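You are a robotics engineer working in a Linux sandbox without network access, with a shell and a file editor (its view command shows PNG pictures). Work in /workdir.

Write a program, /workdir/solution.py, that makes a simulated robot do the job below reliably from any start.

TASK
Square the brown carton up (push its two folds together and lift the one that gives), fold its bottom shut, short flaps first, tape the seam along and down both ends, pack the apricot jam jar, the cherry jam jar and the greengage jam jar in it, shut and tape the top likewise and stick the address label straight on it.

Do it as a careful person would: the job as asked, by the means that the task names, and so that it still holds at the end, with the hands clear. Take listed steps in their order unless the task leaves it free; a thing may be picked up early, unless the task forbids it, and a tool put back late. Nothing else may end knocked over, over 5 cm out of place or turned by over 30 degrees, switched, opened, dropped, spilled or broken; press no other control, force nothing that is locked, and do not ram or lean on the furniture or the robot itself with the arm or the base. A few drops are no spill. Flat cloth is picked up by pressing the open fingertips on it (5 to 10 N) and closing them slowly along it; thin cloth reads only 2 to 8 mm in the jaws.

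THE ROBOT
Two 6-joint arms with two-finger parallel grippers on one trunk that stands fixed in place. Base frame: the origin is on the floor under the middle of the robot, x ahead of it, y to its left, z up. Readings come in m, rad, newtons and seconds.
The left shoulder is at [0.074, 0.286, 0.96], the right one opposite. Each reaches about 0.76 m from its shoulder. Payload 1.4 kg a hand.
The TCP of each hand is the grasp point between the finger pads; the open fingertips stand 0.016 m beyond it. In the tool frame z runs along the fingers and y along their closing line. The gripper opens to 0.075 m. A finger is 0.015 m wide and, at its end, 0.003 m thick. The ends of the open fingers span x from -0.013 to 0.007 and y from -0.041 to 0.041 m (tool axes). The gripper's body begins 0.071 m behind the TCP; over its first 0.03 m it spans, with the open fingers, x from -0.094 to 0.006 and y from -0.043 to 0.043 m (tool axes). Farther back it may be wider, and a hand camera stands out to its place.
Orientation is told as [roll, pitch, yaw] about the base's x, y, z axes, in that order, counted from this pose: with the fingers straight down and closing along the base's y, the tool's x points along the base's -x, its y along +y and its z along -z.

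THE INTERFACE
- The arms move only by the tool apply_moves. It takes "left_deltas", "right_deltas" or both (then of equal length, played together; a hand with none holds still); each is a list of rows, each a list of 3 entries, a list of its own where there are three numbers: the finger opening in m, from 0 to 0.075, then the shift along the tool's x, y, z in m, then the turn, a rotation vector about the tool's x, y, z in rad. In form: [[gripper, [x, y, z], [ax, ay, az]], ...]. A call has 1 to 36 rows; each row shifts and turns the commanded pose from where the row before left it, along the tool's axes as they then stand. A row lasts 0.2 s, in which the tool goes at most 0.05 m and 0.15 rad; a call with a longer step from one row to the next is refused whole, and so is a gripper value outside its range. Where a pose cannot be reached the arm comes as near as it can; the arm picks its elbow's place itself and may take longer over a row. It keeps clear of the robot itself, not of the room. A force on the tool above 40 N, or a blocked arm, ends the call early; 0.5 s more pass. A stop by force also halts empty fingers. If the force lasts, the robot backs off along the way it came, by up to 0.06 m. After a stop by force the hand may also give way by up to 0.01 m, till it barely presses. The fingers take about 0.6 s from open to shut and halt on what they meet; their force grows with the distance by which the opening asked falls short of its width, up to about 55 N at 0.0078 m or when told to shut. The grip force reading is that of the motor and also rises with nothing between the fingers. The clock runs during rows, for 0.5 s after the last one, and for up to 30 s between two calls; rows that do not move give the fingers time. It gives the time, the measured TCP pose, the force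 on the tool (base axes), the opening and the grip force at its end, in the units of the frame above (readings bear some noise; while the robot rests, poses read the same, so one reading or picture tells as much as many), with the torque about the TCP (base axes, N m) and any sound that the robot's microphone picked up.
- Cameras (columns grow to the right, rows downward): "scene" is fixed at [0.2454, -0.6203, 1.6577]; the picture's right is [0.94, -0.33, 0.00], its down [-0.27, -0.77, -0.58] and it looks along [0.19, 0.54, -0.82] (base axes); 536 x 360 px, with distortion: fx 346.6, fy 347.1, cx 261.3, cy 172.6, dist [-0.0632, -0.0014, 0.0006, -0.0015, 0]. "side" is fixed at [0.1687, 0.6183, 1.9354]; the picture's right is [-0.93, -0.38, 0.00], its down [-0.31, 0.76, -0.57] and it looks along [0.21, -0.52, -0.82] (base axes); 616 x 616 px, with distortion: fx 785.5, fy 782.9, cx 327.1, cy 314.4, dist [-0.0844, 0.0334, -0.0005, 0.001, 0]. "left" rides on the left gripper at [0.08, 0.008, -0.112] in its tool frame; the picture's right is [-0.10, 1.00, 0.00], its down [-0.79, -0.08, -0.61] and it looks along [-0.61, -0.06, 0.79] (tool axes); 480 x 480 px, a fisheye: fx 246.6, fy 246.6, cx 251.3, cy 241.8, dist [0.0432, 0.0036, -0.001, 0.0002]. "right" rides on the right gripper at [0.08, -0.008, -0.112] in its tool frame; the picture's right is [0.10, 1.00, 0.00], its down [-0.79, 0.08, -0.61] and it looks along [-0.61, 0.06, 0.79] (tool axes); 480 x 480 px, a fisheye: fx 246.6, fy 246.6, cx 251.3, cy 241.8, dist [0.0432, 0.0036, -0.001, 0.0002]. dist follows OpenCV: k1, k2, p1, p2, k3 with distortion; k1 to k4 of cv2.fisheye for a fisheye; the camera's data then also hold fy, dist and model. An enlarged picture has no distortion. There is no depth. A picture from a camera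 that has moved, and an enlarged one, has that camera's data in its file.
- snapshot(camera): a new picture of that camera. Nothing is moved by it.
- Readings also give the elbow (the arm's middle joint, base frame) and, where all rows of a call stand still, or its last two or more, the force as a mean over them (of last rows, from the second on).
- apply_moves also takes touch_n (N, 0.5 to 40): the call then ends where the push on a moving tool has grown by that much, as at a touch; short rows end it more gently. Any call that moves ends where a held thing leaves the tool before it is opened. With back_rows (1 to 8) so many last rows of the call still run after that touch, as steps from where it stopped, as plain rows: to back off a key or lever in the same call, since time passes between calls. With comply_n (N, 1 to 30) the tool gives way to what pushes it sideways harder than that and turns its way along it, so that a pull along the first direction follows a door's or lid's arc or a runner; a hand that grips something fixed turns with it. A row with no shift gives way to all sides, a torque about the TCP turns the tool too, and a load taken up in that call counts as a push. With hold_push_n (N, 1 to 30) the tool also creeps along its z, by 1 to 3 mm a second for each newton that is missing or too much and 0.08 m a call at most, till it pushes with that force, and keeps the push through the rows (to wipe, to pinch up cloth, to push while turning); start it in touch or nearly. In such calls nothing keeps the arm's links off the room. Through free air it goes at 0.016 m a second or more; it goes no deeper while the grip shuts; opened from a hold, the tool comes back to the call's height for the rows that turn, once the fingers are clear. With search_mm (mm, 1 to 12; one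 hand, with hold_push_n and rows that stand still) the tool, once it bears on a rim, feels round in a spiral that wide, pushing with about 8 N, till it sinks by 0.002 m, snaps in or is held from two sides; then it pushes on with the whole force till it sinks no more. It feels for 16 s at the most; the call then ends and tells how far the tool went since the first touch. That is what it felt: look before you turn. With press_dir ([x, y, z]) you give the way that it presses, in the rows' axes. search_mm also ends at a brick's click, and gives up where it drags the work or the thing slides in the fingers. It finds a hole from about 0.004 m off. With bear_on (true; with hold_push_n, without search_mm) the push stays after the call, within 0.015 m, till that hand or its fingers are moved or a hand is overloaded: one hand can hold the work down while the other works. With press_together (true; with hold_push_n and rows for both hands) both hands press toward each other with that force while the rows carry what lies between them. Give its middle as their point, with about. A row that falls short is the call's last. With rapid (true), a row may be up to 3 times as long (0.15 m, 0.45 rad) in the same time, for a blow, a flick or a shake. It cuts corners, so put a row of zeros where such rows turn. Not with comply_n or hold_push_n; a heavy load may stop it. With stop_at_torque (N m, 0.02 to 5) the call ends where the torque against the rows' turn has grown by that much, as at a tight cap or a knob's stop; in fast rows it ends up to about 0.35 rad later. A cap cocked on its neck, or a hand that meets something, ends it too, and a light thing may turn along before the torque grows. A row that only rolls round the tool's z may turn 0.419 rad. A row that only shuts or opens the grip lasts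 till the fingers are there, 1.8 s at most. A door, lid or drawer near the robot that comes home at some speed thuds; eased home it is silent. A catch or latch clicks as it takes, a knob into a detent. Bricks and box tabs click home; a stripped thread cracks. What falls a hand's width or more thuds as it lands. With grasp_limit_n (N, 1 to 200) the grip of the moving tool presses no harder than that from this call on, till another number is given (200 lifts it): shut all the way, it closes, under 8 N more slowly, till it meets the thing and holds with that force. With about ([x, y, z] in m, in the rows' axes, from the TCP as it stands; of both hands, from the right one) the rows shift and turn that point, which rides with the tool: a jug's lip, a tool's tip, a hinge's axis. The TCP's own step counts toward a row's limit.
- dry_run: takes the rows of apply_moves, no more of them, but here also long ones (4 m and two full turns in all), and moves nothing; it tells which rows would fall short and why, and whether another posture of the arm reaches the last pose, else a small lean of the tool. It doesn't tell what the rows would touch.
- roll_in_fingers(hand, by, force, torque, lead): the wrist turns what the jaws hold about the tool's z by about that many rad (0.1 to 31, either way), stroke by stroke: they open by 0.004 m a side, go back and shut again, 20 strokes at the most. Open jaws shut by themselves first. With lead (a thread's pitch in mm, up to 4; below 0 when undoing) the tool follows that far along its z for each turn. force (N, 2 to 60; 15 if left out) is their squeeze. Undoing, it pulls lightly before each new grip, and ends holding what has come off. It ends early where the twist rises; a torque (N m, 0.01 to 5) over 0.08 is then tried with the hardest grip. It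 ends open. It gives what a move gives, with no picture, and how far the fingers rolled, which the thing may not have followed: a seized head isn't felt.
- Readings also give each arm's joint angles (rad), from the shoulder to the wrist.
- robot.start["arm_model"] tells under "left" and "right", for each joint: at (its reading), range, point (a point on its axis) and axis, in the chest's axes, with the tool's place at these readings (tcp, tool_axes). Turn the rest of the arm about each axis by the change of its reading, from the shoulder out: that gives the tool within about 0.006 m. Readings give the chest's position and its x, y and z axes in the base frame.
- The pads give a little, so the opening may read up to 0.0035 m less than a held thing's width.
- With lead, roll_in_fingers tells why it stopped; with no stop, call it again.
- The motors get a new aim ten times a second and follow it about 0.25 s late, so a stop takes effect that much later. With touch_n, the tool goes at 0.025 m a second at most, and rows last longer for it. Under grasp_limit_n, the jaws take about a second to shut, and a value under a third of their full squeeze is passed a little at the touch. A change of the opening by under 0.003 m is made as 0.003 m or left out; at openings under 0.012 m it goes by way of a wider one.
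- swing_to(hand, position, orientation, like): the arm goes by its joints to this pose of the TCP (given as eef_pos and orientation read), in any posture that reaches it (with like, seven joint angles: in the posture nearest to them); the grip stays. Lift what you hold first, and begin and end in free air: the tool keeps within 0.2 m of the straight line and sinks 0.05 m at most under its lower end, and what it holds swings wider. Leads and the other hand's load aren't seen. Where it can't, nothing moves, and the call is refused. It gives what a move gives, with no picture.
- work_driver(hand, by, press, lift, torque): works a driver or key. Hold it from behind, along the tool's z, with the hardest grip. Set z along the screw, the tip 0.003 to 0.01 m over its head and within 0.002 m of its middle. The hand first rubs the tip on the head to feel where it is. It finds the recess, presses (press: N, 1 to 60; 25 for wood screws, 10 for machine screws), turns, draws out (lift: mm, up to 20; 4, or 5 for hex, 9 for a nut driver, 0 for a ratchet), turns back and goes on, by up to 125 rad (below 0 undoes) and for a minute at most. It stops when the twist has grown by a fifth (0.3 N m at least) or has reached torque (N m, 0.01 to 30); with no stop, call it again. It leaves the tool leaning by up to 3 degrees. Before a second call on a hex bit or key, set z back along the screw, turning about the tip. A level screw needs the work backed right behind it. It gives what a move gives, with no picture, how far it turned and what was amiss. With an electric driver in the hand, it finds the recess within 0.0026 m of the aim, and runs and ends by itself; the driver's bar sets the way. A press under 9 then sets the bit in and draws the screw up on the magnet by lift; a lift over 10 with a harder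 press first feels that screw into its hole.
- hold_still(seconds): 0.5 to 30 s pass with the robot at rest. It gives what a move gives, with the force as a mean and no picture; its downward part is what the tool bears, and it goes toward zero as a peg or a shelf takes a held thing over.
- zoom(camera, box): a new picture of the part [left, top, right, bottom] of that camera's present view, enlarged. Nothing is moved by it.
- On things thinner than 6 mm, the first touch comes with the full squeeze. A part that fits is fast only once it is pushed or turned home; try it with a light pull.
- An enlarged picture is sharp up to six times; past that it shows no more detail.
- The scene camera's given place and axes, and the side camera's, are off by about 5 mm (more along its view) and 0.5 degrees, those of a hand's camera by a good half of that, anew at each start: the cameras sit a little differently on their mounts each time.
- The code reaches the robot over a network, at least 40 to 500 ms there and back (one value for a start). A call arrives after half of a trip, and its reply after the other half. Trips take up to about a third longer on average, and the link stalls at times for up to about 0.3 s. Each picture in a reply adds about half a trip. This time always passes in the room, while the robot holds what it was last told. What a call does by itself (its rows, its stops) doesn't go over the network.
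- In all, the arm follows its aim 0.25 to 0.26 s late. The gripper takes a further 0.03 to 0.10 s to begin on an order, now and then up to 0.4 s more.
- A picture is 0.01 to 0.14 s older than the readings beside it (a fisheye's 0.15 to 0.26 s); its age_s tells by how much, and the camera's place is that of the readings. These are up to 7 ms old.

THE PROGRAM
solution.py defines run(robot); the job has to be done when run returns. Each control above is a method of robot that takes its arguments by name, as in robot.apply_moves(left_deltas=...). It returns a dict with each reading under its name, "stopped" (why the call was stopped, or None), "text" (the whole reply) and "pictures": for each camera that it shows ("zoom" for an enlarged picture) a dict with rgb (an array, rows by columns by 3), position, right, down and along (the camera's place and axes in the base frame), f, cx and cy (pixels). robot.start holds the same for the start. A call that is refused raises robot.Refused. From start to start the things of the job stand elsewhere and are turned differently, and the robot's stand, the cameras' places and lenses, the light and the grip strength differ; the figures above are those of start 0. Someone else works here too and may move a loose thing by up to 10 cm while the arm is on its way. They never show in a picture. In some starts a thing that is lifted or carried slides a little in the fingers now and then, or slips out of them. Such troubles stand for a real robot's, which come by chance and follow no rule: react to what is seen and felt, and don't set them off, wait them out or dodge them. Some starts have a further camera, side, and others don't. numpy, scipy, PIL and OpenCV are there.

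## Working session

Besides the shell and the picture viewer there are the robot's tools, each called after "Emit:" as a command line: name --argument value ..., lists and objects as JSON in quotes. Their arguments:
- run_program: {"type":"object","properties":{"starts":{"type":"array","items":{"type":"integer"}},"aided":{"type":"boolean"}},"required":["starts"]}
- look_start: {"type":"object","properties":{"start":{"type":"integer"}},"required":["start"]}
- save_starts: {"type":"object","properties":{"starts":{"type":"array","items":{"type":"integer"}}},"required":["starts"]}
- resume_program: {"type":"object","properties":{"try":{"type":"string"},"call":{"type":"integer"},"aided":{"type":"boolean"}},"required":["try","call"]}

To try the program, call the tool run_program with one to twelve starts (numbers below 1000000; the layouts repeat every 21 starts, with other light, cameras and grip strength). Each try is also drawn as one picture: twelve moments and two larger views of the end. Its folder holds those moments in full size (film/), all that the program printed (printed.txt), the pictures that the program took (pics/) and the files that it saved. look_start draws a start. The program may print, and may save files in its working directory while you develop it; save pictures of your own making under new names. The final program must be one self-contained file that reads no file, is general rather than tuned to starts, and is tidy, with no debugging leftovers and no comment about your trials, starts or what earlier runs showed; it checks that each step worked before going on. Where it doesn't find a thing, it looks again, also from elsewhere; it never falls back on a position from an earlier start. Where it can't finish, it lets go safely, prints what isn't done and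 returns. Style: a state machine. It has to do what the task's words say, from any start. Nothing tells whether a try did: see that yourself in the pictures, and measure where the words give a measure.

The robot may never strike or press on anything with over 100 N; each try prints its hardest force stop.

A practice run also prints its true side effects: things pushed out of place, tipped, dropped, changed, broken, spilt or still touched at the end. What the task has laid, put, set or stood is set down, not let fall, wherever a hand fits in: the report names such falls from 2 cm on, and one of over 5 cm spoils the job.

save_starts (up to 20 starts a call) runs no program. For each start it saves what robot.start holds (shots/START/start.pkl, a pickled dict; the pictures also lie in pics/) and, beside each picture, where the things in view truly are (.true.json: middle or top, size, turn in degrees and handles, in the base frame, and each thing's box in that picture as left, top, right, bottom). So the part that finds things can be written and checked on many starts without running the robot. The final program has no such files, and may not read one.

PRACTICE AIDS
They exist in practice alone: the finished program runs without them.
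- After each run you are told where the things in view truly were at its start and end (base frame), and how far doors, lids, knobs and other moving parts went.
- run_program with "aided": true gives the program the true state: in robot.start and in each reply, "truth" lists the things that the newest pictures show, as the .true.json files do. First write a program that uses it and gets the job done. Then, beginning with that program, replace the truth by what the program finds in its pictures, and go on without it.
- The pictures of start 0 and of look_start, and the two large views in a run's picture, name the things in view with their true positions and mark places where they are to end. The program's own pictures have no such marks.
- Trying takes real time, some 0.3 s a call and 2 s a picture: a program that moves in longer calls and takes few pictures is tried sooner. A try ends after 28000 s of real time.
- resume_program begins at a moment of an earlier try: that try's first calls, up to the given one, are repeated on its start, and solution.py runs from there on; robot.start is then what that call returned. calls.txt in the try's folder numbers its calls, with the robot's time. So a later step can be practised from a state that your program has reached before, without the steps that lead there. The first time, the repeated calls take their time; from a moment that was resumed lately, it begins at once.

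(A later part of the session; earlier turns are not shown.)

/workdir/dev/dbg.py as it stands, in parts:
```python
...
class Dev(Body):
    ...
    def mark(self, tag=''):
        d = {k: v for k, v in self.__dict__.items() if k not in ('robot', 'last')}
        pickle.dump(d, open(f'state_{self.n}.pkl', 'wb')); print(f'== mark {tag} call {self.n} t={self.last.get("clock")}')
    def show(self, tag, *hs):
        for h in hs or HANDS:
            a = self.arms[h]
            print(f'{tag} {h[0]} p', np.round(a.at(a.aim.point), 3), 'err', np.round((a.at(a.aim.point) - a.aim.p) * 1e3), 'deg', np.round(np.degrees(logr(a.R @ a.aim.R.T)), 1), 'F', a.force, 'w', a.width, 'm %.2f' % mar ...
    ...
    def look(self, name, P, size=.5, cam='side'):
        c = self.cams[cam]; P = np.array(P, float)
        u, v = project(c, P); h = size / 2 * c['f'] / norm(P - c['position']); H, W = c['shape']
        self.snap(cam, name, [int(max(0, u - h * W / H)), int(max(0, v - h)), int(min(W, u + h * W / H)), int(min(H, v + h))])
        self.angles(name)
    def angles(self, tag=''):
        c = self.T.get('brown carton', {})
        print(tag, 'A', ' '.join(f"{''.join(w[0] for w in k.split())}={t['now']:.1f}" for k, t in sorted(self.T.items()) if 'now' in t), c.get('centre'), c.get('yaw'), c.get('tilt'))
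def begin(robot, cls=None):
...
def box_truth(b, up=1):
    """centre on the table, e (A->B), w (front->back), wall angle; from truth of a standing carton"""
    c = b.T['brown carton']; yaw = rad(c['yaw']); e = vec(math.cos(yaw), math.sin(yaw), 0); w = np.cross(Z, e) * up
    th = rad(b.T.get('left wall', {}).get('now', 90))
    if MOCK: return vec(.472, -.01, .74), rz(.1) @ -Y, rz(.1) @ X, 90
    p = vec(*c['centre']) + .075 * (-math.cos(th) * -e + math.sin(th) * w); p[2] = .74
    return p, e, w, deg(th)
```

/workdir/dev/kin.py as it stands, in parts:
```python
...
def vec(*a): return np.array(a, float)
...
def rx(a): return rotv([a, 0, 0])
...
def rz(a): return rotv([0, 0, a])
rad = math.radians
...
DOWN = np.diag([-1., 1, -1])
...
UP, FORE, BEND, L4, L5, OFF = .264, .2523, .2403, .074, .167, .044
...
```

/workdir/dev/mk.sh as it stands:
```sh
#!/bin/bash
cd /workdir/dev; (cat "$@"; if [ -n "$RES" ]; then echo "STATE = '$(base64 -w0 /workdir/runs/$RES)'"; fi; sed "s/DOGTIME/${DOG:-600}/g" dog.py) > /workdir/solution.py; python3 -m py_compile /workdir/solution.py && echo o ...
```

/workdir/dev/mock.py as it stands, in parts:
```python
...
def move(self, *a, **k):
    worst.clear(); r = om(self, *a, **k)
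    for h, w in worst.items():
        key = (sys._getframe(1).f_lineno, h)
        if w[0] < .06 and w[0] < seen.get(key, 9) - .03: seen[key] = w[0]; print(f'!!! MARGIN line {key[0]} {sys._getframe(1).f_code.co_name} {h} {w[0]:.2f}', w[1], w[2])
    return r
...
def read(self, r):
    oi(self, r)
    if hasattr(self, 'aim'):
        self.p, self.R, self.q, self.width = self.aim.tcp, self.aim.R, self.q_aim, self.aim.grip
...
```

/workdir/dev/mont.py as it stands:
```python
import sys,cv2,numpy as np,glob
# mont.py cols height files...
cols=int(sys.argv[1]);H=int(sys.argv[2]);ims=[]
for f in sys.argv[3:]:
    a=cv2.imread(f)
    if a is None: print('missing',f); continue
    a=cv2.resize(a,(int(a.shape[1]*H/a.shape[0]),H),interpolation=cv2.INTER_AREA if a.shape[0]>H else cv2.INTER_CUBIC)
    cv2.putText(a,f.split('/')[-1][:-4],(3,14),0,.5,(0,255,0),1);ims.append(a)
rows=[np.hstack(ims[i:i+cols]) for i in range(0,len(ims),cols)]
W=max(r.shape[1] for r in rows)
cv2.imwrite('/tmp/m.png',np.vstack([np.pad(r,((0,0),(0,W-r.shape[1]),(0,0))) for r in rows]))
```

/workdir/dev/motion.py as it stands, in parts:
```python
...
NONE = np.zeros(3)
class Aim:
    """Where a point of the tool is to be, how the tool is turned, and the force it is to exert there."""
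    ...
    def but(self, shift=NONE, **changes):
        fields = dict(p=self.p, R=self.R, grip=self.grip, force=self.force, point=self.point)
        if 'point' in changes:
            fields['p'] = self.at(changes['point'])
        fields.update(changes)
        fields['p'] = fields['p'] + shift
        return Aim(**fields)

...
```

View /tmp/m.png

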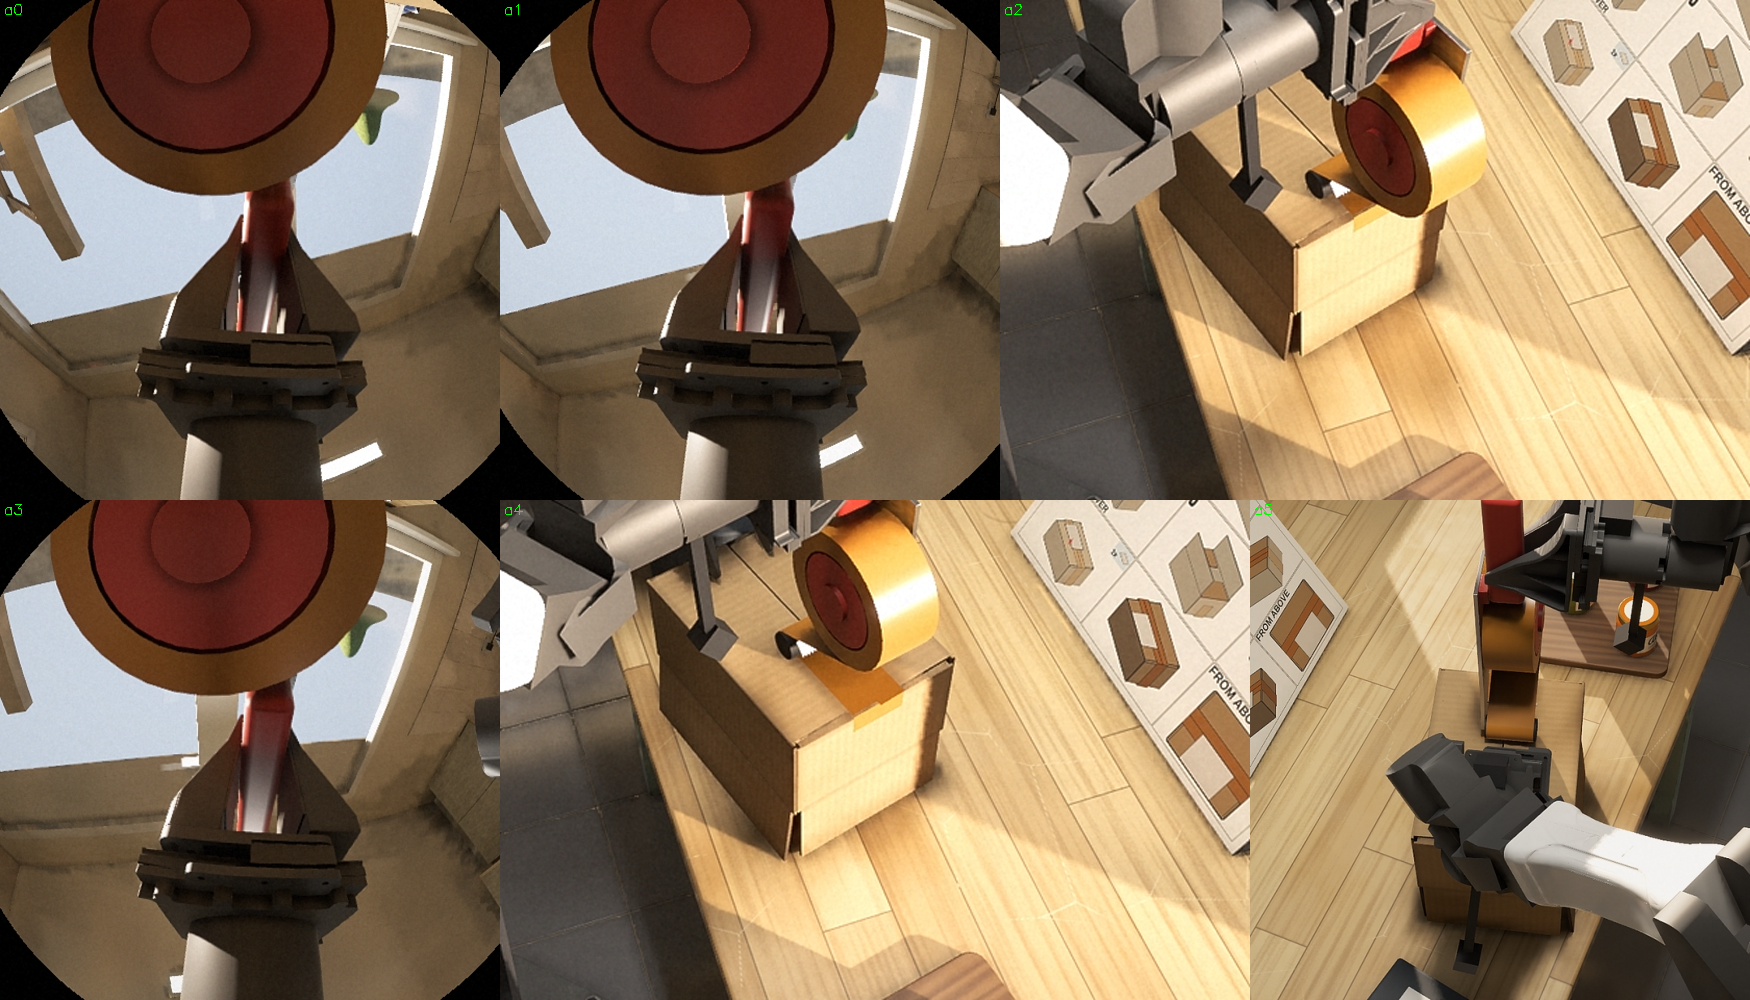

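```bash
cd /workdir/dev; cat > e1.py <<'E'
ROLL = vec(.1965, .0333, -.004)
def run(robot):
    b = begin(robot)
    c, e, w, th = box_truth(b); print(c, e, th)
    az = math.atan2(e[0], -e[1]); m = -e
    def G(p, lean, f=NONE): return Aim(p + w*.008, rz(az) @ rx(-rad(lean)) @ np.column_stack([-Z, Y, X]), 0, f, ROLL)
    top = c + Z*.174
    p0 = top + e*(.105 + .012) - Z*.055
    hold = b.left.aim
    b.angles = lambda t='': print('   ', b.T['brown carton']['centre'], b.T['back bottom flap']['now'], b.T['front bottom flap']['now'])
    def go(tag, p, lean, f, **k):
        b.move(right=G(p, lean, f), left=hold and hold.but(force=hold.force - f*vec(1, 1, 0)), speed=.05, **k); b.show(tag, 'right'); b.angles()
    go('touch', p0, -10, m*7)
    for z in .012, .024, .036, .048: go('up', p0 + Z*z, -10, m*7)
    go('up', p0 + Z*.062, -5, m*3)
    edge = top + e*.105
    go('top', edge + Z*.012 + m*.02, 0, m*1 - Z*4)
    go('top', edge + Z*.012 + m*.08, 0, -Z*6); b.look('a0', p0, .4, 'scene'); b.mark()
    b.move(left=hold.but(Z*.04 + m*.05, force=NONE), speed=.06); b.move(left=b.left.aim.but(m*.1)); hold = None; b.angles()
    go('top', edge + Z*.012 + m*.12, 0, -Z*6); b.look('a1', top, .5); b.mark()
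    go('lift', edge + Z*.04 + m*.12, 0, NONE); b.look('a2', top, .4, 'scene')
    go('back', edge + Z*.04 + m*.13, -20, NONE); b.look('a3', top, .4, 'scene')
    go('back', edge + Z*.04 + m*.14, -40, NONE); b.look('a4', top, .4, 'scene')
    go('back', edge + Z*.07 + m*.14, -55, NONE); b.look('a5', top, .4, 'scene')
E
RES=049_start0/state_145.pkl DOG=250 ./mk.sh kin.py motion.py dbg.py e1.py; timeout 60 python3 mock.py | tail
```

```text
ok
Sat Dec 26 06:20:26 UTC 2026
    [0.526, 0.044, 0.742] 0.0 0.0
    [0.526, 0.044, 0.742] 0.0 0.0
    [0.526, 0.044, 0.742] 0.0 0.0
    [0.526, 0.044, 0.742] 0.0 0.0
    [0.526, 0.044, 0.742] 0.0 0.0
    [0.526, 0.044, 0.742] 0.0 0.0
    [0.526, 0.044, 0.742] 0.0 0.0
    [0.526, 0.044, 0.742] 0.0 0.0
    [0.526, 0.044, 0.742] 0.0 0.0
wall 0 sTraceback (most recent call last):
  File "/workdir/dev/mock.py", line 45, in <module>
    m.run(R()); print('sim time', R.t)
    ~~~~~^^^^^
  File "solution.py", line 358, in run
    _run(robot)
    ~~~~^^^^^^^
  File "solution.py", line 332, in run
    go('top', edge + Z*.012 + m*.08, 0, -Z*6); b.look('a0', p0, .4, 'scene'); b.mark()
                                                                              ~~~~~~^^
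  File "solution.py", line 279, in mark
    pickle.dump(d, open(f'state_{self.n}.pkl', 'wb')); print(f'== mark {tag} call {self.n} t={self.last.get("clock")}')
    ~~~~~~~~~~~^^^^^^^^^^^^^^^^^^^^^^^^^^^^^^^^^^^^^^
AttributeError: Can't get local object 'run.<locals>.<lambda>'
```

Emit:
resume_program --try "049_start0" --call 145 --aided true

```text
start 0: the program crashed; ended at 291 s after 9 calls; force stops 0; side effects: parcel back bottom is still touched; parcel front bottom is still touched; parcel gun is still touched; picture: runs/051_start0/film.png
truly, at the start (base frame, m): brown carton middle [0.526, 0.044, 0.742], turned -85.0 degrees; apricot jam jar middle [0.411, -0.336, 0.782], turned -78.0 degrees; brown carton inside top [0.484, 0.04, 0.819], turned -85.0 degrees; cherry jam jar middle [0.433, -0.443, 0.782], turned -78.0 degrees; greengage jam jar middle [0.505, -0.372, 0.782], turned -78.0 degrees; address label middle [0.41, 0.26, 0.815], turned -100.0 degrees; brown carton left bottom flap middle [0.441, 0.066, 0.749], turned to 0.0 degrees (shut 90.0, open 0.0); brown carton front bottom flap middle [0.44, 0.036, 0.742], turned to 0.0 degrees (shut 90.0, open 0.0); label feeder middle [0.436, 0.255, 0.777], turned -100.0 degrees; jam board middle [0.461, -0.381, 0.746], turned -78.0 degrees; brown carton back bottom flap middle [0.454, -0.113, 0.751], turned to 0.0 degrees (shut 90.0, open 0.0); brown carton left wall middle [0.523, 0.074, 0.749], turned to 2.0 degrees (shut 90.0, open 0.0); brown carton right bottom flap middle [0.46, -0.143, 0.744], turned to -0.0 degrees (shut 90.0, open 0.0); brown carton back wall middle [0.54, -0.106, 0.751], turned to 178.0 degrees (shut 90.0, open 0.0); brown carton left top flap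 middle [0.605, 0.081, 0.749], turned to 0.0 degrees (shut 90.0, open 0.0); brown carton front top flap middle [0.612, 0.052, 0.742], turned to 0.0 degrees (shut 90.0, open 0.0)
truly, at the end (base frame, m): brown carton middle [0.379, -0.018, 0.864], turned -70.0 degrees; apricot jam jar middle [0.411, -0.336, 0.782], turned -78.0 degrees; brown carton inside top [0.452, 0.009, 0.906], turned -70.0 degrees; cherry jam jar middle [0.433, -0.443, 0.782], turned -78.0 degrees; greengage jam jar middle [0.505, -0.372, 0.782], turned -78.0 degrees; address label middle [0.41, 0.26, 0.815], turned -100.0 degrees; brown carton left bottom flap middle [0.428, 0.07, 0.908], turned to 90.7 degrees (shut 90.0, open 0.0); brown carton front bottom flap middle [0.415, -0.005, 0.912], turned to 90.3 degrees (shut 90.0, open 0.0); brown carton back bottom flap middle [0.49, 0.017, 0.912], turned to 90.3 degrees (shut 90.0, open 0.0); brown carton left wall middle [0.416, 0.107, 0.864], turned to 88.1 degrees (shut 90.0, open 0.0); red tape gun middle [0.474, -0.089, 1.067], turned -163.0 degrees; brown carton back wall middle [0.526, 0.03, 0.864], turned to 91.9 degrees (shut 90.0, open 0.0); brown carton right bottom flap middle [0.477, -0.058, 0.908], turned to 90.3 degrees (shut 90.0, open 0.0); brown carton left top flap middle [0.416, 0.107, 0.781], turned to -0.6 degrees (shut 90.0, open 0.0); brown carton front top flap middle [0.376, -0.019, 0.777], turned to -6.3 degrees (shut 90.0, open 0.0); brown carton right wall middle [0.489, -0.094, 0.864], turned to 88.1 degrees (shut 90.0, open 0.0)
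truly, parts that move: brown carton left bottom flap turns from 90 (shut) to 0 (open) degrees: 0 at the start, 0 to 90.7 on the way, 90.7 at the end; brown carton front bottom flap turns from 90 (shut) to 0 (open) degrees: 0 at the start, 0 to 90.3 on the way, 90.3 at the end; brown carton back bottom flap turns from 90 (shut) to 0 (open) degrees: 0 at the start, 0 to 90.3 on the way, 90.3 at the end; brown carton left wall turns from 90 (shut) to 0 (open) degrees: 2 at the start, 2 to 88.1 on the way, 88.1 at the end; brown carton right bottom flap turns from 90 (shut) to 0 (open) degrees: -0 at the start, -0 to 90.3 on the way, 90.3 at the end; brown carton back wall turns from 90 (shut) to 0 (open) degrees: 178 at the start, 91.9 to 178 on the way, 91.9 at the end; brown carton left top flap turns from 90 (shut) to 0 (open) degrees: 0 at the start, -0.6 to 0 on the way, -0.6 at the end; brown carton front top flap turns from 90 (shut) to 0 (open) degrees: 0 at the start, -6.3 to 0 on the way, -6.3 at the end
[ 0.4524 -0.0145  0.74  ] [ 0.2924 -0.9563  0.    ] 88.1
[146] None ['heard: rip']
touch r p [ 0.482 -0.111  0.858] err [-12.  13.  -1.] deg [1.9 1.1 1.5] F [-0.5 -5.9 -4.8] w 0.0217 m 0.67
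    [0.378, -0.018, 0.864] 90.3 90.3
up r p [ 0.483 -0.111  0.865] err [-11.  13.  -6.] deg [1.8 1.7 1.5] F [ 2.1 -5.4 -5.8] w 0.0217 m 0.70
    [0.378, -0.018, 0.864] 90.3 90.3
up r p [ 0.485 -0.11   0.88 ] err [-9. 14. -3.] deg [2.  1.2 1.4] F [ 1.8 -4.5 -5.9] w 0.0217 m 0.73
    [0.378, -0.018, 0.864] 90.3 90.3
up r p [ 0.484 -0.11   0.892] err [-10.  14.  -3.] deg [2.  1.4 1.5] F [ 1.  -4.5 -5.1] w 0.0217 m 0.77
    [0.378, -0.018, 0.864] 90.3 90.3
up r p [ 0.485 -0.11   0.904] err [-9. 14. -3.] deg [2.  1.4 1.5] F [ 1.1 -4.9 -6. ] w 0.0217 m 0.80
    [0.378, -0.018, 0.864] 90.3 90.3
up r p [ 0.48  -0.095  0.921] err [-15.  29.  -0.] deg [4.1 1.6 3.3] F [ 0.5  0.  -5.3] w 0.0217 m 0.86
    [0.379, -0.018, 0.864] 90.3 90.3
top r p [ 0.475 -0.086  0.919] err [-10.   8.  -7.] deg [1.1 1.5 0.8] F [-1.5 -1.7 -1.7] w 0.0217 m 0.89
    [0.379, -0.018, 0.864] 90.3 90.3
top r p [ 0.468 -0.045  0.919] err [ 0. -9. -7.] deg [-1.2  0.7 -1.2] F [-2.1 -2.2  0.7] w 0.0217 m 0.94
    [0.379, -0.018, 0.864] 90.3 90.3
    [0.379, -0.018, 0.864] 90.3 90.3
wall 39 s
Traceback (most recent call last):
  File "solution.py", line 358, in run
    _run(robot)
    ~~~~^^^^^^^
  File "solution.py", line 332, in run
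    go('top', edge + Z*.012 + m*.08, 0, -Z*6); b.look('a0', p0, .4, 'scene'); b.mark()
                                                                              ~~~~~~^^
  File "solution.py", line 279, in mark
    pickle.dump(d, open(f'state_{self.n}.pkl', 'wb')); print(f'== mark {tag} call {self.n} t={self.last.get("clock")}')
    ~~~~~~~~~~~^^^^^^^^^^^^^^^^^^^^^^^^^^^^^^^^^^^^^^
AttributeError: Can't get local object 'run.<locals>.<lambda>'
```

```bash
cd /workdir/runs/051_start0; head -12 printed.txt; python3 ../../dev/mont.py 3 420 a0.png a1.png a2.png a3.png a4.png a5.png
```

```text
[ 0.4524 -0.0145  0.74  ] [ 0.2924 -0.9563  0.    ] 88.1
[146] None ['heard: rip']
touch r p [ 0.482 -0.111  0.858] err [-12.  13.  -1.] deg [1.9 1.1 1.5] F [-0.5 -5.9 -4.8] w 0.0217 m 0.67
    [0.378, -0.018, 0.864] 90.3 90.3
up r p [ 0.483 -0.111  0.865] err [-11.  13.  -6.] deg [1.8 1.7 1.5] F [ 2.1 -5.4 -5.8] w 0.0217 m 0.70
    [0.378, -0.018, 0.864] 90.3 90.3
up r p [ 0.485 -0.11   0.88 ] err [-9. 14. -3.] deg [2.  1.2 1.4] F [ 1.8 -4.5 -5.9] w 0.0217 m 0.73
    [0.378, -0.018, 0.864] 90.3 90.3
up r p [ 0.484 -0.11   0.892] err [-10.  14.  -3.] deg [2.  1.4 1.5] F [ 1.  -4.5 -5.1] w 0.0217 m 0.77
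    [0.378, -0.018, 0.864] 90.3 90.3
up r p [ 0.485 -0.11   0.904] err [-9. 14. -3.] deg [2.  1.4 1.5] F [ 1.1 -4.9 -6. ] w 0.0217 m 0.80
    [0.378, -0.018, 0.864] 90.3 90.3
missing a1.png
missing a2.png
missing a3.png
missing a4.png
missing a5.png[ WARN:0@0.017] global loadsave.cpp:275 findDecoder imread_('a1.png'): can't open/read file: check file path/integrity
[ WARN:0@0.017] global loadsave.cpp:275 findDecoder imread_('a2.png'): can't open/read file: check file path/integrity
[ WARN:0@0.017] global loadsave.cpp:275 findDecoder imread_('a3.png'): can't open/read file: check file path/integrity
[ WARN:0@0.017] global loadsave.cpp:275 findDecoder imread_('a4.png'): can't open/read file: check file path/integrity
[ WARN:0@0.017] global loadsave.cpp:275 findDecoder imread_('a5.png'): can't open/read file: check file path/integrity
```

View /tmp/m.png

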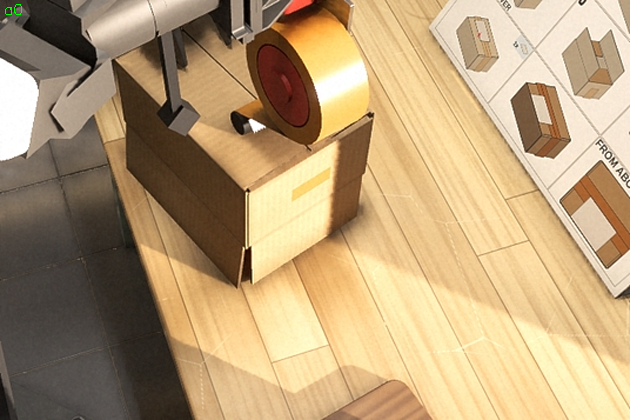

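```bash
cd /workdir/dev
python3 - <<'E'
s=open('e1.py').read()
s=s.replace("    b.angles = lambda t='': print(","    angles = lambda t='': print(").replace("b.angles()","angles()")
s=s.replace("""    go('touch', p0, -10, m*7)
    for z in .012, .024, .036, .048: go('up', p0 + Z*z, -10, m*7)
""","""    go('near', p0 - Z*.02 + e*.004, -10, m*1)
    go('up', p0 + Z*.01, -10, m*6)
    for z in .024, .036, .048: go('up', p0 + Z*z, -10, m*6)
""")
open('e1.py','w').write(s)
E
RES=049_start0/state_145.pkl DOG=250 ./mk.sh kin.py motion.py dbg.py e1.py; timeout 60 python3 mock.py | grep -v '^    \['
```

```text
ok
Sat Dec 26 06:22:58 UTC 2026
[ 0.472 -0.01   0.74 ] [ 0.0998 -0.995   0.    ] 90
== mark  call 154 t=12.6
== mark  call 158 t=17.9
wall 1 s
sim time 28.1
```

Emit:
resume_program --try "049_start0" --call 145 --aided true

```text
start 0: the program ran to its end; ended at 309 s after 21 calls; force stops 0; side effects: parcel gun is still touched; parcel gun does not stay where it was left; picture: runs/052_start0/film.png
truly, at the start (base frame, m): brown carton middle [0.526, 0.044, 0.742], turned -85.0 degrees; apricot jam jar middle [0.411, -0.336, 0.782], turned -78.0 degrees; brown carton inside top [0.484, 0.04, 0.819], turned -85.0 degrees; cherry jam jar middle [0.433, -0.443, 0.782], turned -78.0 degrees; greengage jam jar middle [0.505, -0.372, 0.782], turned -78.0 degrees; address label middle [0.41, 0.26, 0.815], turned -100.0 degrees; brown carton left bottom flap middle [0.441, 0.066, 0.749], turned to 0.0 degrees (shut 90.0, open 0.0); brown carton front bottom flap middle [0.44, 0.036, 0.742], turned to 0.0 degrees (shut 90.0, open 0.0); label feeder middle [0.436, 0.255, 0.777], turned -100.0 degrees; jam board middle [0.461, -0.381,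 0.746], turned -78.0 degrees; brown carton back bottom flap middle [0.454, -0.113, 0.751], turned to 0.0 degrees (shut 90.0, open 0.0); brown carton left wall middle [0.523, 0.074, 0.749], turned to 2.0 degrees (shut 90.0, open 0.0); brown carton right bottom flap middle [0.46, -0.143, 0.744], turned to -0.0 degrees (shut 90.0, open 0.0); brown carton back wall middle [0.54, -0.106, 0.751], turned to 178.0 degrees (shut 90.0, open 0.0); brown carton left top flap middle [0.605, 0.081, 0.749], turned to 0.0 degrees (shut 90.0, open 0.0); brown carton front top flap middle [0.612, 0.052, 0.742], turned to 0.0 degrees (shut 90.0, open 0.0)
truly, at the end (base frame, m): brown carton middle [0.379, -0.034, 0.864], turned -73.0 degrees; apricot jam jar middle [0.411, -0.336, 0.782], turned -78.0 degrees; brown carton inside top [0.452, -0.011, 0.906], turned -73.0 degrees; cherry jam jar middle [0.433, -0.443, 0.782], turned -78.0 degrees; greengage jam jar middle [0.505, -0.372, 0.782], turned -78.0 degrees; address label middle [0.41, 0.26, 0.815], turned -100.0 degrees; red tape gun middle [0.482, -0.114, 1.033], turned 109.0 degrees; brown carton left wall middle [0.422, 0.089, 0.864], turned to 88.1 degrees (shut 90.0, open 0.0); brown carton left bottom flap middle [0.432, 0.052, 0.908], turned to 90.7 degrees (shut 90.0, open 0.0); brown carton right bottom flap middle [0.474, -0.079, 0.908], turned to 90.2 degrees (shut 90.0, open 0.0); label feeder middle [0.436, 0.255, 0.777], turned -100.0 degrees; brown carton right wall middle [0.484, -0.116, 0.864], turned to 88.1 degrees (shut 90.0, open 0.0); brown carton back bottom flap middle [0.49, -0.005, 0.912], turned to 90.3 degrees (shut 90.0, open 0.0); brown carton front bottom flap middle [0.415, -0.023, 0.912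], turned to 90.3 degrees (shut 90.0, open 0.0); brown carton left top flap middle [0.422, 0.089, 0.781], turned to -0.6 degrees (shut 90.0, open 0.0); brown carton back wall middle [0.527, 0.006, 0.864], turned to 91.9 degrees (shut 90.0, open 0.0)
truly, parts that move: brown carton left bottom flap turns from 90 (shut) to 0 (open) degrees: 0 at the start, 0 to 90.7 on the way, 90.7 at the end; brown carton front bottom flap turns from 90 (shut) to 0 (open) degrees: 0 at the start, 0 to 90.3 on the way, 90.3 at the end; brown carton back bottom flap turns from 90 (shut) to 0 (open) degrees: 0 at the start, 0 to 90.3 on the way, 90.3 at the end; brown carton left wall turns from 90 (shut) to 0 (open) degrees: 2 at the start, 2 to 88.1 on the way, 88.1 at the end; brown carton right bottom flap turns from 90 (shut) to 0 (open) degrees: -0 at the start, -0 to 90.3 on the way, 90.2 at the end; brown carton back wall turns from 90 (shut) to 0 (open) degrees: 178 at the start, 91.9 to 178 on the way, 91.9 at the end; brown carton left top flap turns from 90 (shut) to 0 (open) degrees: 0 at the start, -0.6 to 0 on the way, -0.6 at the end; brown carton front top flap turns from 90 (shut) to 0 (open) degrees: 0 at the start, -6 to 0 on the way, -5.9 at the end
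0.7  0.1 -0. ] F [ 0.8 -5.6 -5.5] w 0.0217 m 0.70
    [0.378, -0.029, 0.867] 90.3 90.3
[148] None ['heard: rip']
up r p [ 0.491 -0.121  0.879] err [-3.  3. -4.] deg [0.8 0.6 0.2] F [ 2.2 -5.7 -6.5] w 0.0217 m 0.73
    [0.378, -0.028, 0.868] 90.3 90.3
up r p [ 0.491 -0.12   0.892] err [-4.  4. -3.] deg [0.9 0.7 0.3] F [ 2.2 -4.1 -5.9] w 0.0217 m 0.77
    [0.378, -0.027, 0.869] 90.3 90.3
[150] None ['heard: rip']
up r p [ 0.49  -0.118  0.905] err [-4.  6. -2.] deg [1.  0.7 0.4] F [ 0.9 -4.9 -6.9] w 0.0217 m 0.80
    [0.378, -0.026, 0.869] 90.3 90.3
[151] None ['heard: rip']
up r p [ 0.487 -0.103  0.923] err [-7. 21.  2.] deg [2.4 0.2 2.1] F [ 1.9  0.5 -4.8] w 0.0217 m 0.86
    [0.38, -0.033, 0.864] 90.3 90.3
top r p [ 0.475 -0.086  0.919] err [-10.   8.  -7.] deg [1.  1.5 0.9] F [-1.7 -1.5 -1.4] w 0.0217 m 0.89
    [0.38, -0.033, 0.864] 90.3 90.3
[153] None ['heard: rip, rip']
top r p [ 0.468 -0.045  0.918] err [ 0. -9. -8.] deg [-1.3  0.8 -1.2] F [-0.7 -0.8 -0.1] w 0.0217 m 0.94
    [0.38, -0.033, 0.864] 90.3 90.3
a0 A bbf=90.3 btf=1.6 bw=91.9 fbf=90.3 ftf=-6.0 lbf=90.7 ltf=-0.6 lw=88.1 rbf=90.3 [0.38, -0.033, 0.864] -73.0 90
== mark  call 154 t=None
    [0.38, -0.033, 0.864] 90.3 90.3
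[157] None ['heard: rip']
top r p [ 0.456 -0.007  0.919] err [ -0. -10.  -7.] deg [-1.4  0.7 -1. ] F [-1.4 -2.3  0.6] w 0.0217 m 0.99
    [0.379, -0.033, 0.864] 90.3 90.3
a1 A bbf=90.3 bw=91.9 fbf=90.3 lbf=90.7 ltf=-0.6 lw=88.1 rbf=90.3 rw=88.1 [0.379, -0.033, 0.864] -73.0 90
== mark  call 158 t=None
lift r p [ 0.458 -0.002  0.952] err [ 2. -5. -2.] deg [-0.4  0.1 -1.1] F [ 0.5 -0.1 -5.2] w 0.0217 m 1.09
    [0.379, -0.034, 0.864] 90.3 90.3
a2 A bbf=90.3 bw=91.9 fbf=90.3 lbf=90.7 ltf=-0.6 lw=88.1 rbf=90.2 rw=88.1 [0.379, -0.034, 0.864] -73.0 90
back r p [0.457 0.01  0.954] err [ 4. -1. -0.] deg [-0.3 -0.2 -0.5] F [ 0.8  1.6 -3.5] w 0.0217 m 0.92
    [0.379, -0.034, 0.864] 90.3 90.3
a3 A bbf=90.3 bw=91.9 fbf=90.3 lbf=90.7 ltf=-0.6 lw=88.1 rbf=90.2 rw=88.1 [0.379, -0.034, 0.864] -73.0 90
back r p [0.451 0.021 0.955] err [ 1. -1.  1.] deg [-0.1 -0.  -0.5] F [-0.5  0.4 -3.1] w 0.0217 m 0.74
    [0.379, -0.034, 0.864] 90.3 90.3
a4 A bbf=90.3 bw=91.9 fbf=90.3 lbf=90.7 ltf=-0.6 lw=88.1 rbf=90.2 rw=88.1 [0.379, -0.034, 0.864] -73.0 90
back r p [0.451 0.021 0.986] err [1. 0. 2.] deg [ 0.  -0.1 -0. ] F [ 0.3  0.6 -3. ] w 0.0217 m 0.68
    [0.379, -0.034, 0.864] 90.3 90.3
a5 A bbf=90.3 bw=91.9 fbf=90.3 lbf=90.7 ltf=-0.6 lw=88.1 rbf=90.2 rw=88.1 [0.379, -0.034, 0.864] -73.0 90
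wall 86 s
```

```bash
cd /workdir/runs/052_start0; head -14 printed.txt; python3 ../../dev/mont.py 3 420 a0.png a1.png a2.png a3.png a4.png a5.png
```

```text
[ 0.4524 -0.0145  0.74  ] [ 0.2924 -0.9563  0.    ] 88.1
near r p [ 0.494 -0.131  0.839] err [-1. -3.  0.] deg [ 0.3  0.2 -0.9] F [ 0.  -1.9 -2.9] w 0.0217 m 0.63
    [0.38, -0.034, 0.864] 90.3 90.3
[147] None ['heard: rip']
up r p [ 0.493 -0.122  0.867] err [-1.  2. -2.] deg [ 0.7  0.1 -0. ] F [ 0.8 -5.6 -5.5] w 0.0217 m 0.70
    [0.378, -0.029, 0.867] 90.3 90.3
[148] None ['heard: rip']
up r p [ 0.491 -0.121  0.879] err [-3.  3. -4.] deg [0.8 0.6 0.2] F [ 2.2 -5.7 -6.5] w 0.0217 m 0.73
    [0.378, -0.028, 0.868] 90.3 90.3
up r p [ 0.491 -0.12   0.892] err [-4.  4. -3.] deg [0.9 0.7 0.3] F [ 2.2 -4.1 -5.9] w 0.0217 m 0.77
    [0.378, -0.027, 0.869] 90.3 90.3
[150] None ['heard: rip']
up r p [ 0.49  -0.118  0.905] err [-4.  6. -2.] deg [1.  0.7 0.4] F [ 0.9 -4.9 -6.9] w 0.0217 m 0.80
    [0.378, -0.026, 0.869] 90.3 90.3
```

View /tmp/m.png

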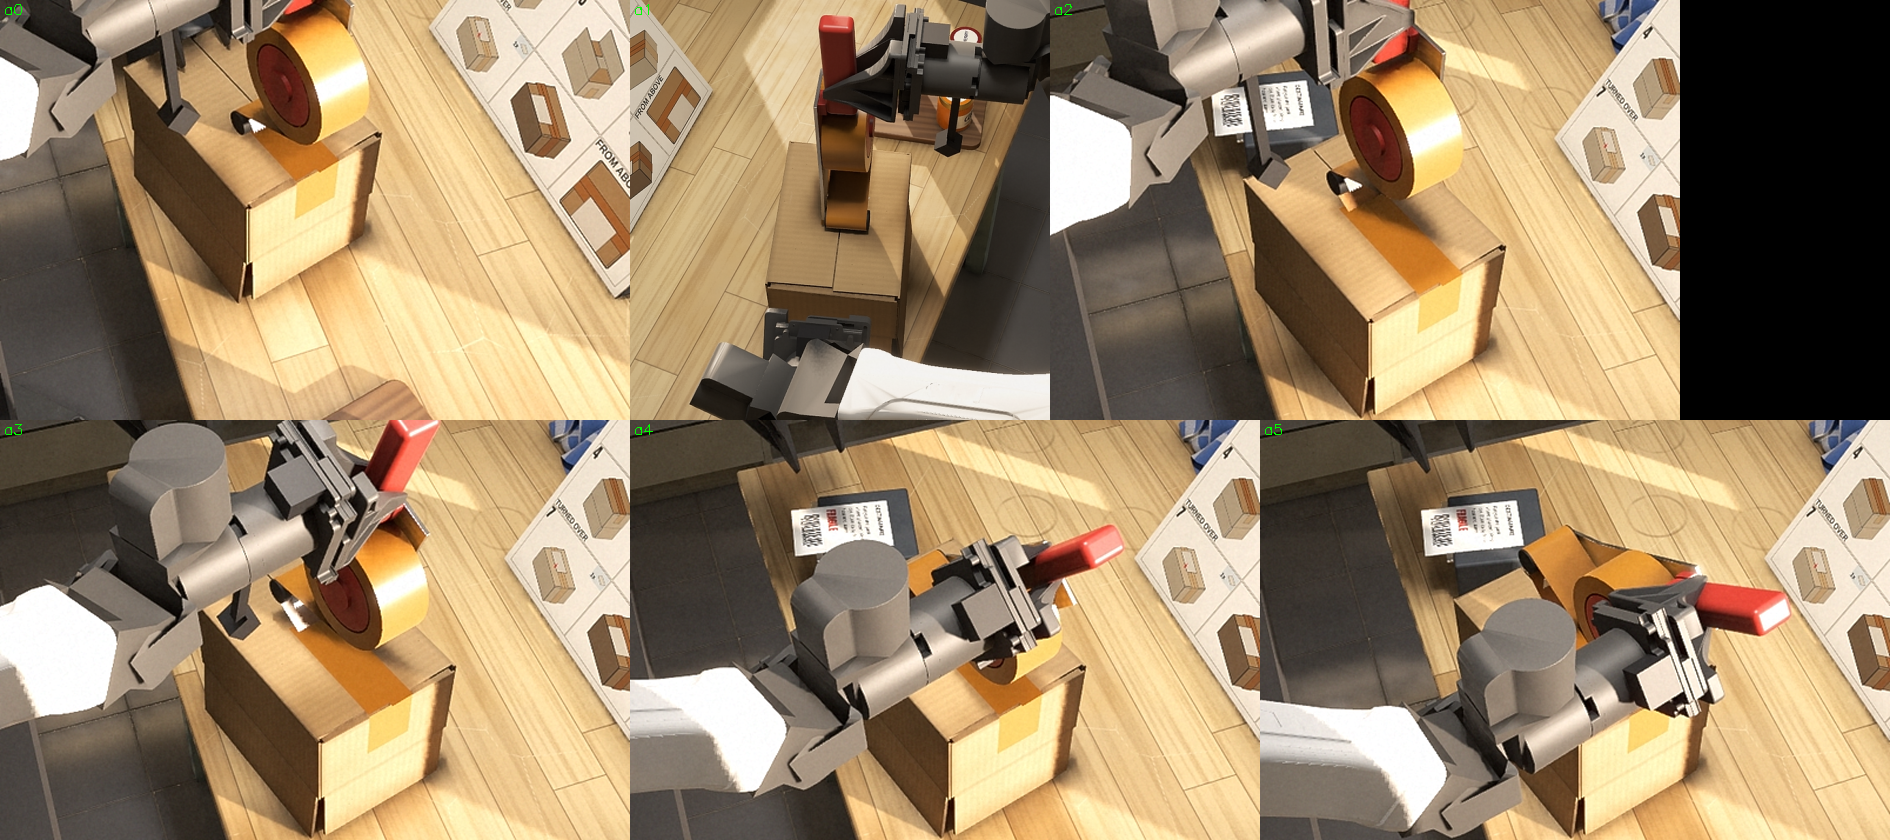

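```bash
cd /workdir/dev
cat > e1.py <<'E'
ROLL = vec(.1965, .0333, -.004)
def run(robot):
    b = begin(robot)
    c, e, w, th = box_truth(b); print(c, e, th)
    az = math.atan2(e[0], -e[1]); m = -e
    def G(p, lean, f=NONE): return Aim(p + w*.008, rz(az) @ rx(-rad(lean)) @ np.column_stack([-Z, Y, X]), 0, f, ROLL)
    top = c + Z*.174
    angles = lambda t='': print('   ', b.T['brown carton']['centre'], b.T['brown carton']['yaw'], b.T['back bottom flap']['now'], b.T['front bottom flap']['now'])
    def go(tag, p, lean, f, **k):
        b.move(right=G(p, lean, f), speed=.05, **k); b.show(tag, 'right'); angles()
    b.move(left=Aim(vec(.25, .6, 1.0), rz(.9) @ DOWN, .05, by_joints=True))
    edge = top + m*.105
    go('top', edge + Z*.012 - m*.05, 10, -Z*6)
    go('top', edge + Z*.012 - m*.01, 30, -Z*5); b.look('a0', top, .5); b.mark()
    go('top', edge + Z*.012 + m*.01, 40, -Z*1)
    go('wall', edge - Z*.005 + m*.01, 45, NONE); b.look('a1', top, .5)
    go('wall', edge - Z*.03 - m*.005, 45, NONE); b.look('a2', top, .5)
    go('wall', edge - Z*.055 - m*.02, 45, NONE); b.look('a3', top, .5); b.mark()
    go('cut', edge - Z*.055 - m*.03, 25, NONE); b.look('a4', top, .5)
    go('off', edge + Z*.05 + m*.01, 10, NONE); b.look('a5', top, .5)
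E
RES=052_start0/state_158.pkl DOG=250 ./mk.sh kin.py motion.py dbg.py e1.py; timeout 60 python3 mock.py | grep -v '^    \['
```

```text
ok
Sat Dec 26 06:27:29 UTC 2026
[ 0.472 -0.01   0.74 ] [ 0.0998 -0.995   0.    ] 90
!!! MARGIN line 325 run left -0.00 [-0.99  0.52  1.08  1.54  1.57 -0.09] [0.25 0.6  1.  ]
== mark  call 162 t=10.3
!!! MARGIN line 324 go right 0.06 [ 1.16  1.12  0.57 -0.13  2.63 -0.79] [0.461 0.22  1.071]
== mark  call 169 t=16.9
wall 1 s
sim time 23.1
```

Emit:
resume_program --try "052_start0" --call 158 --aided true

```text
start 0: the program ran to its end; ended at 323 s after 15 calls; force stops 0; side effects: parcel gun is still touched; picture: runs/053_start0/film.png
truly, at the start (base frame, m): brown carton middle [0.526, 0.044, 0.742], turned -85.0 degrees; apricot jam jar middle [0.411, -0.336, 0.782], turned -78.0 degrees; brown carton inside top [0.484, 0.04, 0.819], turned -85.0 degrees; cherry jam jar middle [0.433, -0.443, 0.782], turned -78.0 degrees; greengage jam jar middle [0.505, -0.372, 0.782], turned -78.0 degrees; address label middle [0.41, 0.26, 0.815], turned -100.0 degrees; brown carton left bottom flap middle [0.441, 0.066, 0.749], turned to 0.0 degrees (shut 90.0, open 0.0); brown carton front bottom flap middle [0.44, 0.036, 0.742], turned to 0.0 degrees (shut 90.0, open 0.0); label feeder middle [0.436, 0.255, 0.777], turned -100.0 degrees; jam board middle [0.461, -0.381, 0.746], turned -78.0 degrees; brown carton back bottom flap middle [0.454, -0.113, 0.751], turned to 0.0 degrees (shut 90.0, open 0.0); brown carton left wall middle [0.523, 0.074, 0.749], turned to 2.0 degrees (shut 90.0, open 0.0); brown carton right bottom flap middle [0.46, -0.143, 0.744], turned to -0.0 degrees (shut 90.0, open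 0.0); brown carton back wall middle [0.54, -0.106, 0.751], turned to 178.0 degrees (shut 90.0, open 0.0); brown carton left top flap middle [0.605, 0.081, 0.749], turned to 0.0 degrees (shut 90.0, open 0.0); brown carton front top flap middle [0.612, 0.052, 0.742], turned to 0.0 degrees (shut 90.0, open 0.0)
truly, at the end (base frame, m): brown carton middle [0.391, -0.078, 0.864], turned -73.0 degrees; apricot jam jar middle [0.411, -0.336, 0.782], turned -78.0 degrees; brown carton inside top [0.464, -0.056, 0.906], turned -73.0 degrees; cherry jam jar middle [0.433, -0.443, 0.782], turned -78.0 degrees; greengage jam jar middle [0.505, -0.372, 0.782], turned -78.0 degrees; address label middle [0.41, 0.26, 0.815], turned -100.0 degrees; red tape gun middle [0.419, 0.081, 1.105], turned -85.0 degrees; brown carton left bottom flap middle [0.444, 0.007, 0.908], turned to 90.5 degrees (shut 90.0, open 0.0); brown carton left wall middle [0.434, 0.044, 0.864], turned to 88.1 degrees (shut 90.0, open 0.0); brown carton front bottom flap middle [0.427, -0.067, 0.912], turned to 90.2 degrees (shut 90.0, open 0.0); brown carton back bottom flap middle [0.503, -0.049, 0.912], turned to 90.3 degrees (shut 90.0, open 0.0); brown carton right bottom flap middle [0.486, -0.124, 0.908], turned to 90.0 degrees (shut 90.0, open 0.0); brown carton back wall middle [0.539, -0.038, 0.864], turned to 91.9 degrees (shut 90.0, open 0.0); brown carton left top flap middle [0.434, 0.045, 0.781], turned to -0.5 degrees (shut 90.0, open 0.0); brown carton right wall middle [0.496, -0.161, 0.864], turned to 88.1 degrees (shut 90.0, open 0.0); label feeder middle [0.436, 0.255, 0.777], turned -100.0 degrees
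truly, parts that move: brown carton left bottom flap turns from 90 (shut) to 0 (open) degrees: 0 at the start, 0 to 90.7 on the way, 90.5 at the end; brown carton front bottom flap turns from 90 (shut) to 0 (open) degrees: 0 at the start, 0 to 90.3 on the way, 90.2 at the end; brown carton back bottom flap turns from 90 (shut) to 0 (open) degrees: 0 at the start, 0 to 90.3 on the way, 90.3 at the end; brown carton left wall turns from 90 (shut) to 0 (open) degrees: 2 at the start, 2 to 88.1 on the way, 88.1 at the end; brown carton right bottom flap turns from 90 (shut) to 0 (open) degrees: -0 at the start, -0 to 90.3 on the way, 90 at the end; brown carton back wall turns from 90 (shut) to 0 (open) degrees: 178 at the start, 91.9 to 178 on the way, 91.9 at the end; brown carton left top flap turns from 90 (shut) to 0 (open) degrees: 0 at the start, -0.6 to 0 on the way, -0.5 at the end; brown carton front top flap turns from 90 (shut) to 0 (open) degrees: 0 at the start, -6 to 0 on the way, -5 at the end
[ 0.4514 -0.0135  0.74  ] [ 0.2924 -0.9563  0.    ] 88.1
[160] None ['heard: rip, rip']
top r p [0.443 0.034 0.921] err [ 1. -7. -5.] deg [-0.9  0.5 -1. ] F [-0.3 -2.2  0.9] w 0.0217 m 0.90
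    [0.379, -0.034, 0.864] -73.0 90.3 90.3
[161] None ['heard: rip']
top r p [0.43  0.073 0.926] err [-1. -6. -0.] deg [-0.5  0.3 -1. ] F [-0.3 -2.5 -0.1] w 0.0217 m 0.68
    [0.379, -0.034, 0.864] -73.0 90.3 90.3
a0 A bbf=90.3 bw=91.9 fbf=90.3 lbf=90.6 ltf=-0.5 lw=88.1 rbf=90.1 rw=88.1 [0.379, -0.034, 0.864] -73.0 90
== mark  call 162 t=None
top r p [0.423 0.097 0.923] err [-2. -2. -3.] deg [ 0.4  0.7 -0.6] F [-1.1 -3.8 -5.1] w 0.0217 m 0.57
    [0.379, -0.034, 0.864] -73.0 90.3 90.3
wall r p [0.423 0.099 0.912] err [-3. -0.  3.] deg [ 0.9  0.1 -1. ] F [-1.2 -3.6 -4.7] w 0.0217 m 0.55
    [0.379, -0.034, 0.864] -73.0 90.3 90.3
a1 A bbf=90.3 bw=91.9 fbf=90.3 ftf=-5.5 lbf=90.6 ltf=-0.5 lw=88.1 rbf=90.0 [0.379, -0.034, 0.864] -73.0 90
wall r p [0.43  0.085 0.881] err [-0.  0. -3.] deg [-0.5  0.2 -0.2] F [ 0.2  2.8 -4.8] w 0.0217 m 0.61
    [0.382, -0.046, 0.864] -73.0 90.3 90.3
a2 A bbf=90.3 bw=91.9 fbf=90.3 ftf=-5.4 lbf=90.6 ltf=-0.5 lw=88.1 rbf=90.0 [0.382, -0.046, 0.864] -73.0 90
wall r p [0.434 0.07  0.854] err [-0.  0. -5.] deg [-0.8  0.3 -0.1] F [ 1.8  2.7 -5.4] w 0.0217 m 0.62
    [0.386, -0.061, 0.864] -73.0 90.3 90.3
a3 A bbf=90.3 bw=91.9 fbf=90.3 ftf=-5.3 lbf=90.6 ltf=-0.5 lw=88.1 rbf=90.0 [0.386, -0.061, 0.864] -73.0 90
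== mark  call 169 t=None
[170] None ['heard: snap']
cut r p [0.441 0.065 0.861] err [3. 4. 2.] deg [ 0.9 -0.5 -0.5] F [ 0.6  2.6 -4.7] w 0.0217 m 0.74
    [0.391, -0.078, 0.864] -73.0 90.3 90.2
a4 A bbf=90.3 bw=91.9 fbf=90.2 ftf=-5.0 lbf=90.5 ltf=-0.5 lw=88.1 rbf=90.0 [0.391, -0.078, 0.864] -73.0 90
off r p [0.427 0.099 0.957] err [ 2.  1. -7.] deg [-0.3  0.  -0.4] F [ 0.   0.4 -5.7] w 0.0217 m 0.78
    [0.391, -0.078, 0.864] -73.0 90.3 90.2
a5 A bbf=90.3 bw=91.9 fbf=90.2 lbf=90.5 ltf=-0.5 lw=88.1 rbf=90.0 rw=88.1 [0.391, -0.078, 0.864] -73.0 90
wall 77 s
```

```bash
cd /workdir/runs/053_start0; head -6 printed.txt; python3 ../../dev/mont.py 3 420 a0.png a1.png a2.png a3.png a4.png a5.png
```

```text
[ 0.4514 -0.0135  0.74  ] [ 0.2924 -0.9563  0.    ] 88.1
[160] None ['heard: rip, rip']
top r p [0.443 0.034 0.921] err [ 1. -7. -5.] deg [-0.9  0.5 -1. ] F [-0.3 -2.2  0.9] w 0.0217 m 0.90
    [0.379, -0.034, 0.864] -73.0 90.3 90.3
[161] None ['heard: rip']
top r p [0.43  0.073 0.926] err [-1. -6. -0.] deg [-0.5  0.3 -1. ] F [-0.3 -2.5 -0.1] w 0.0217 m 0.68
```

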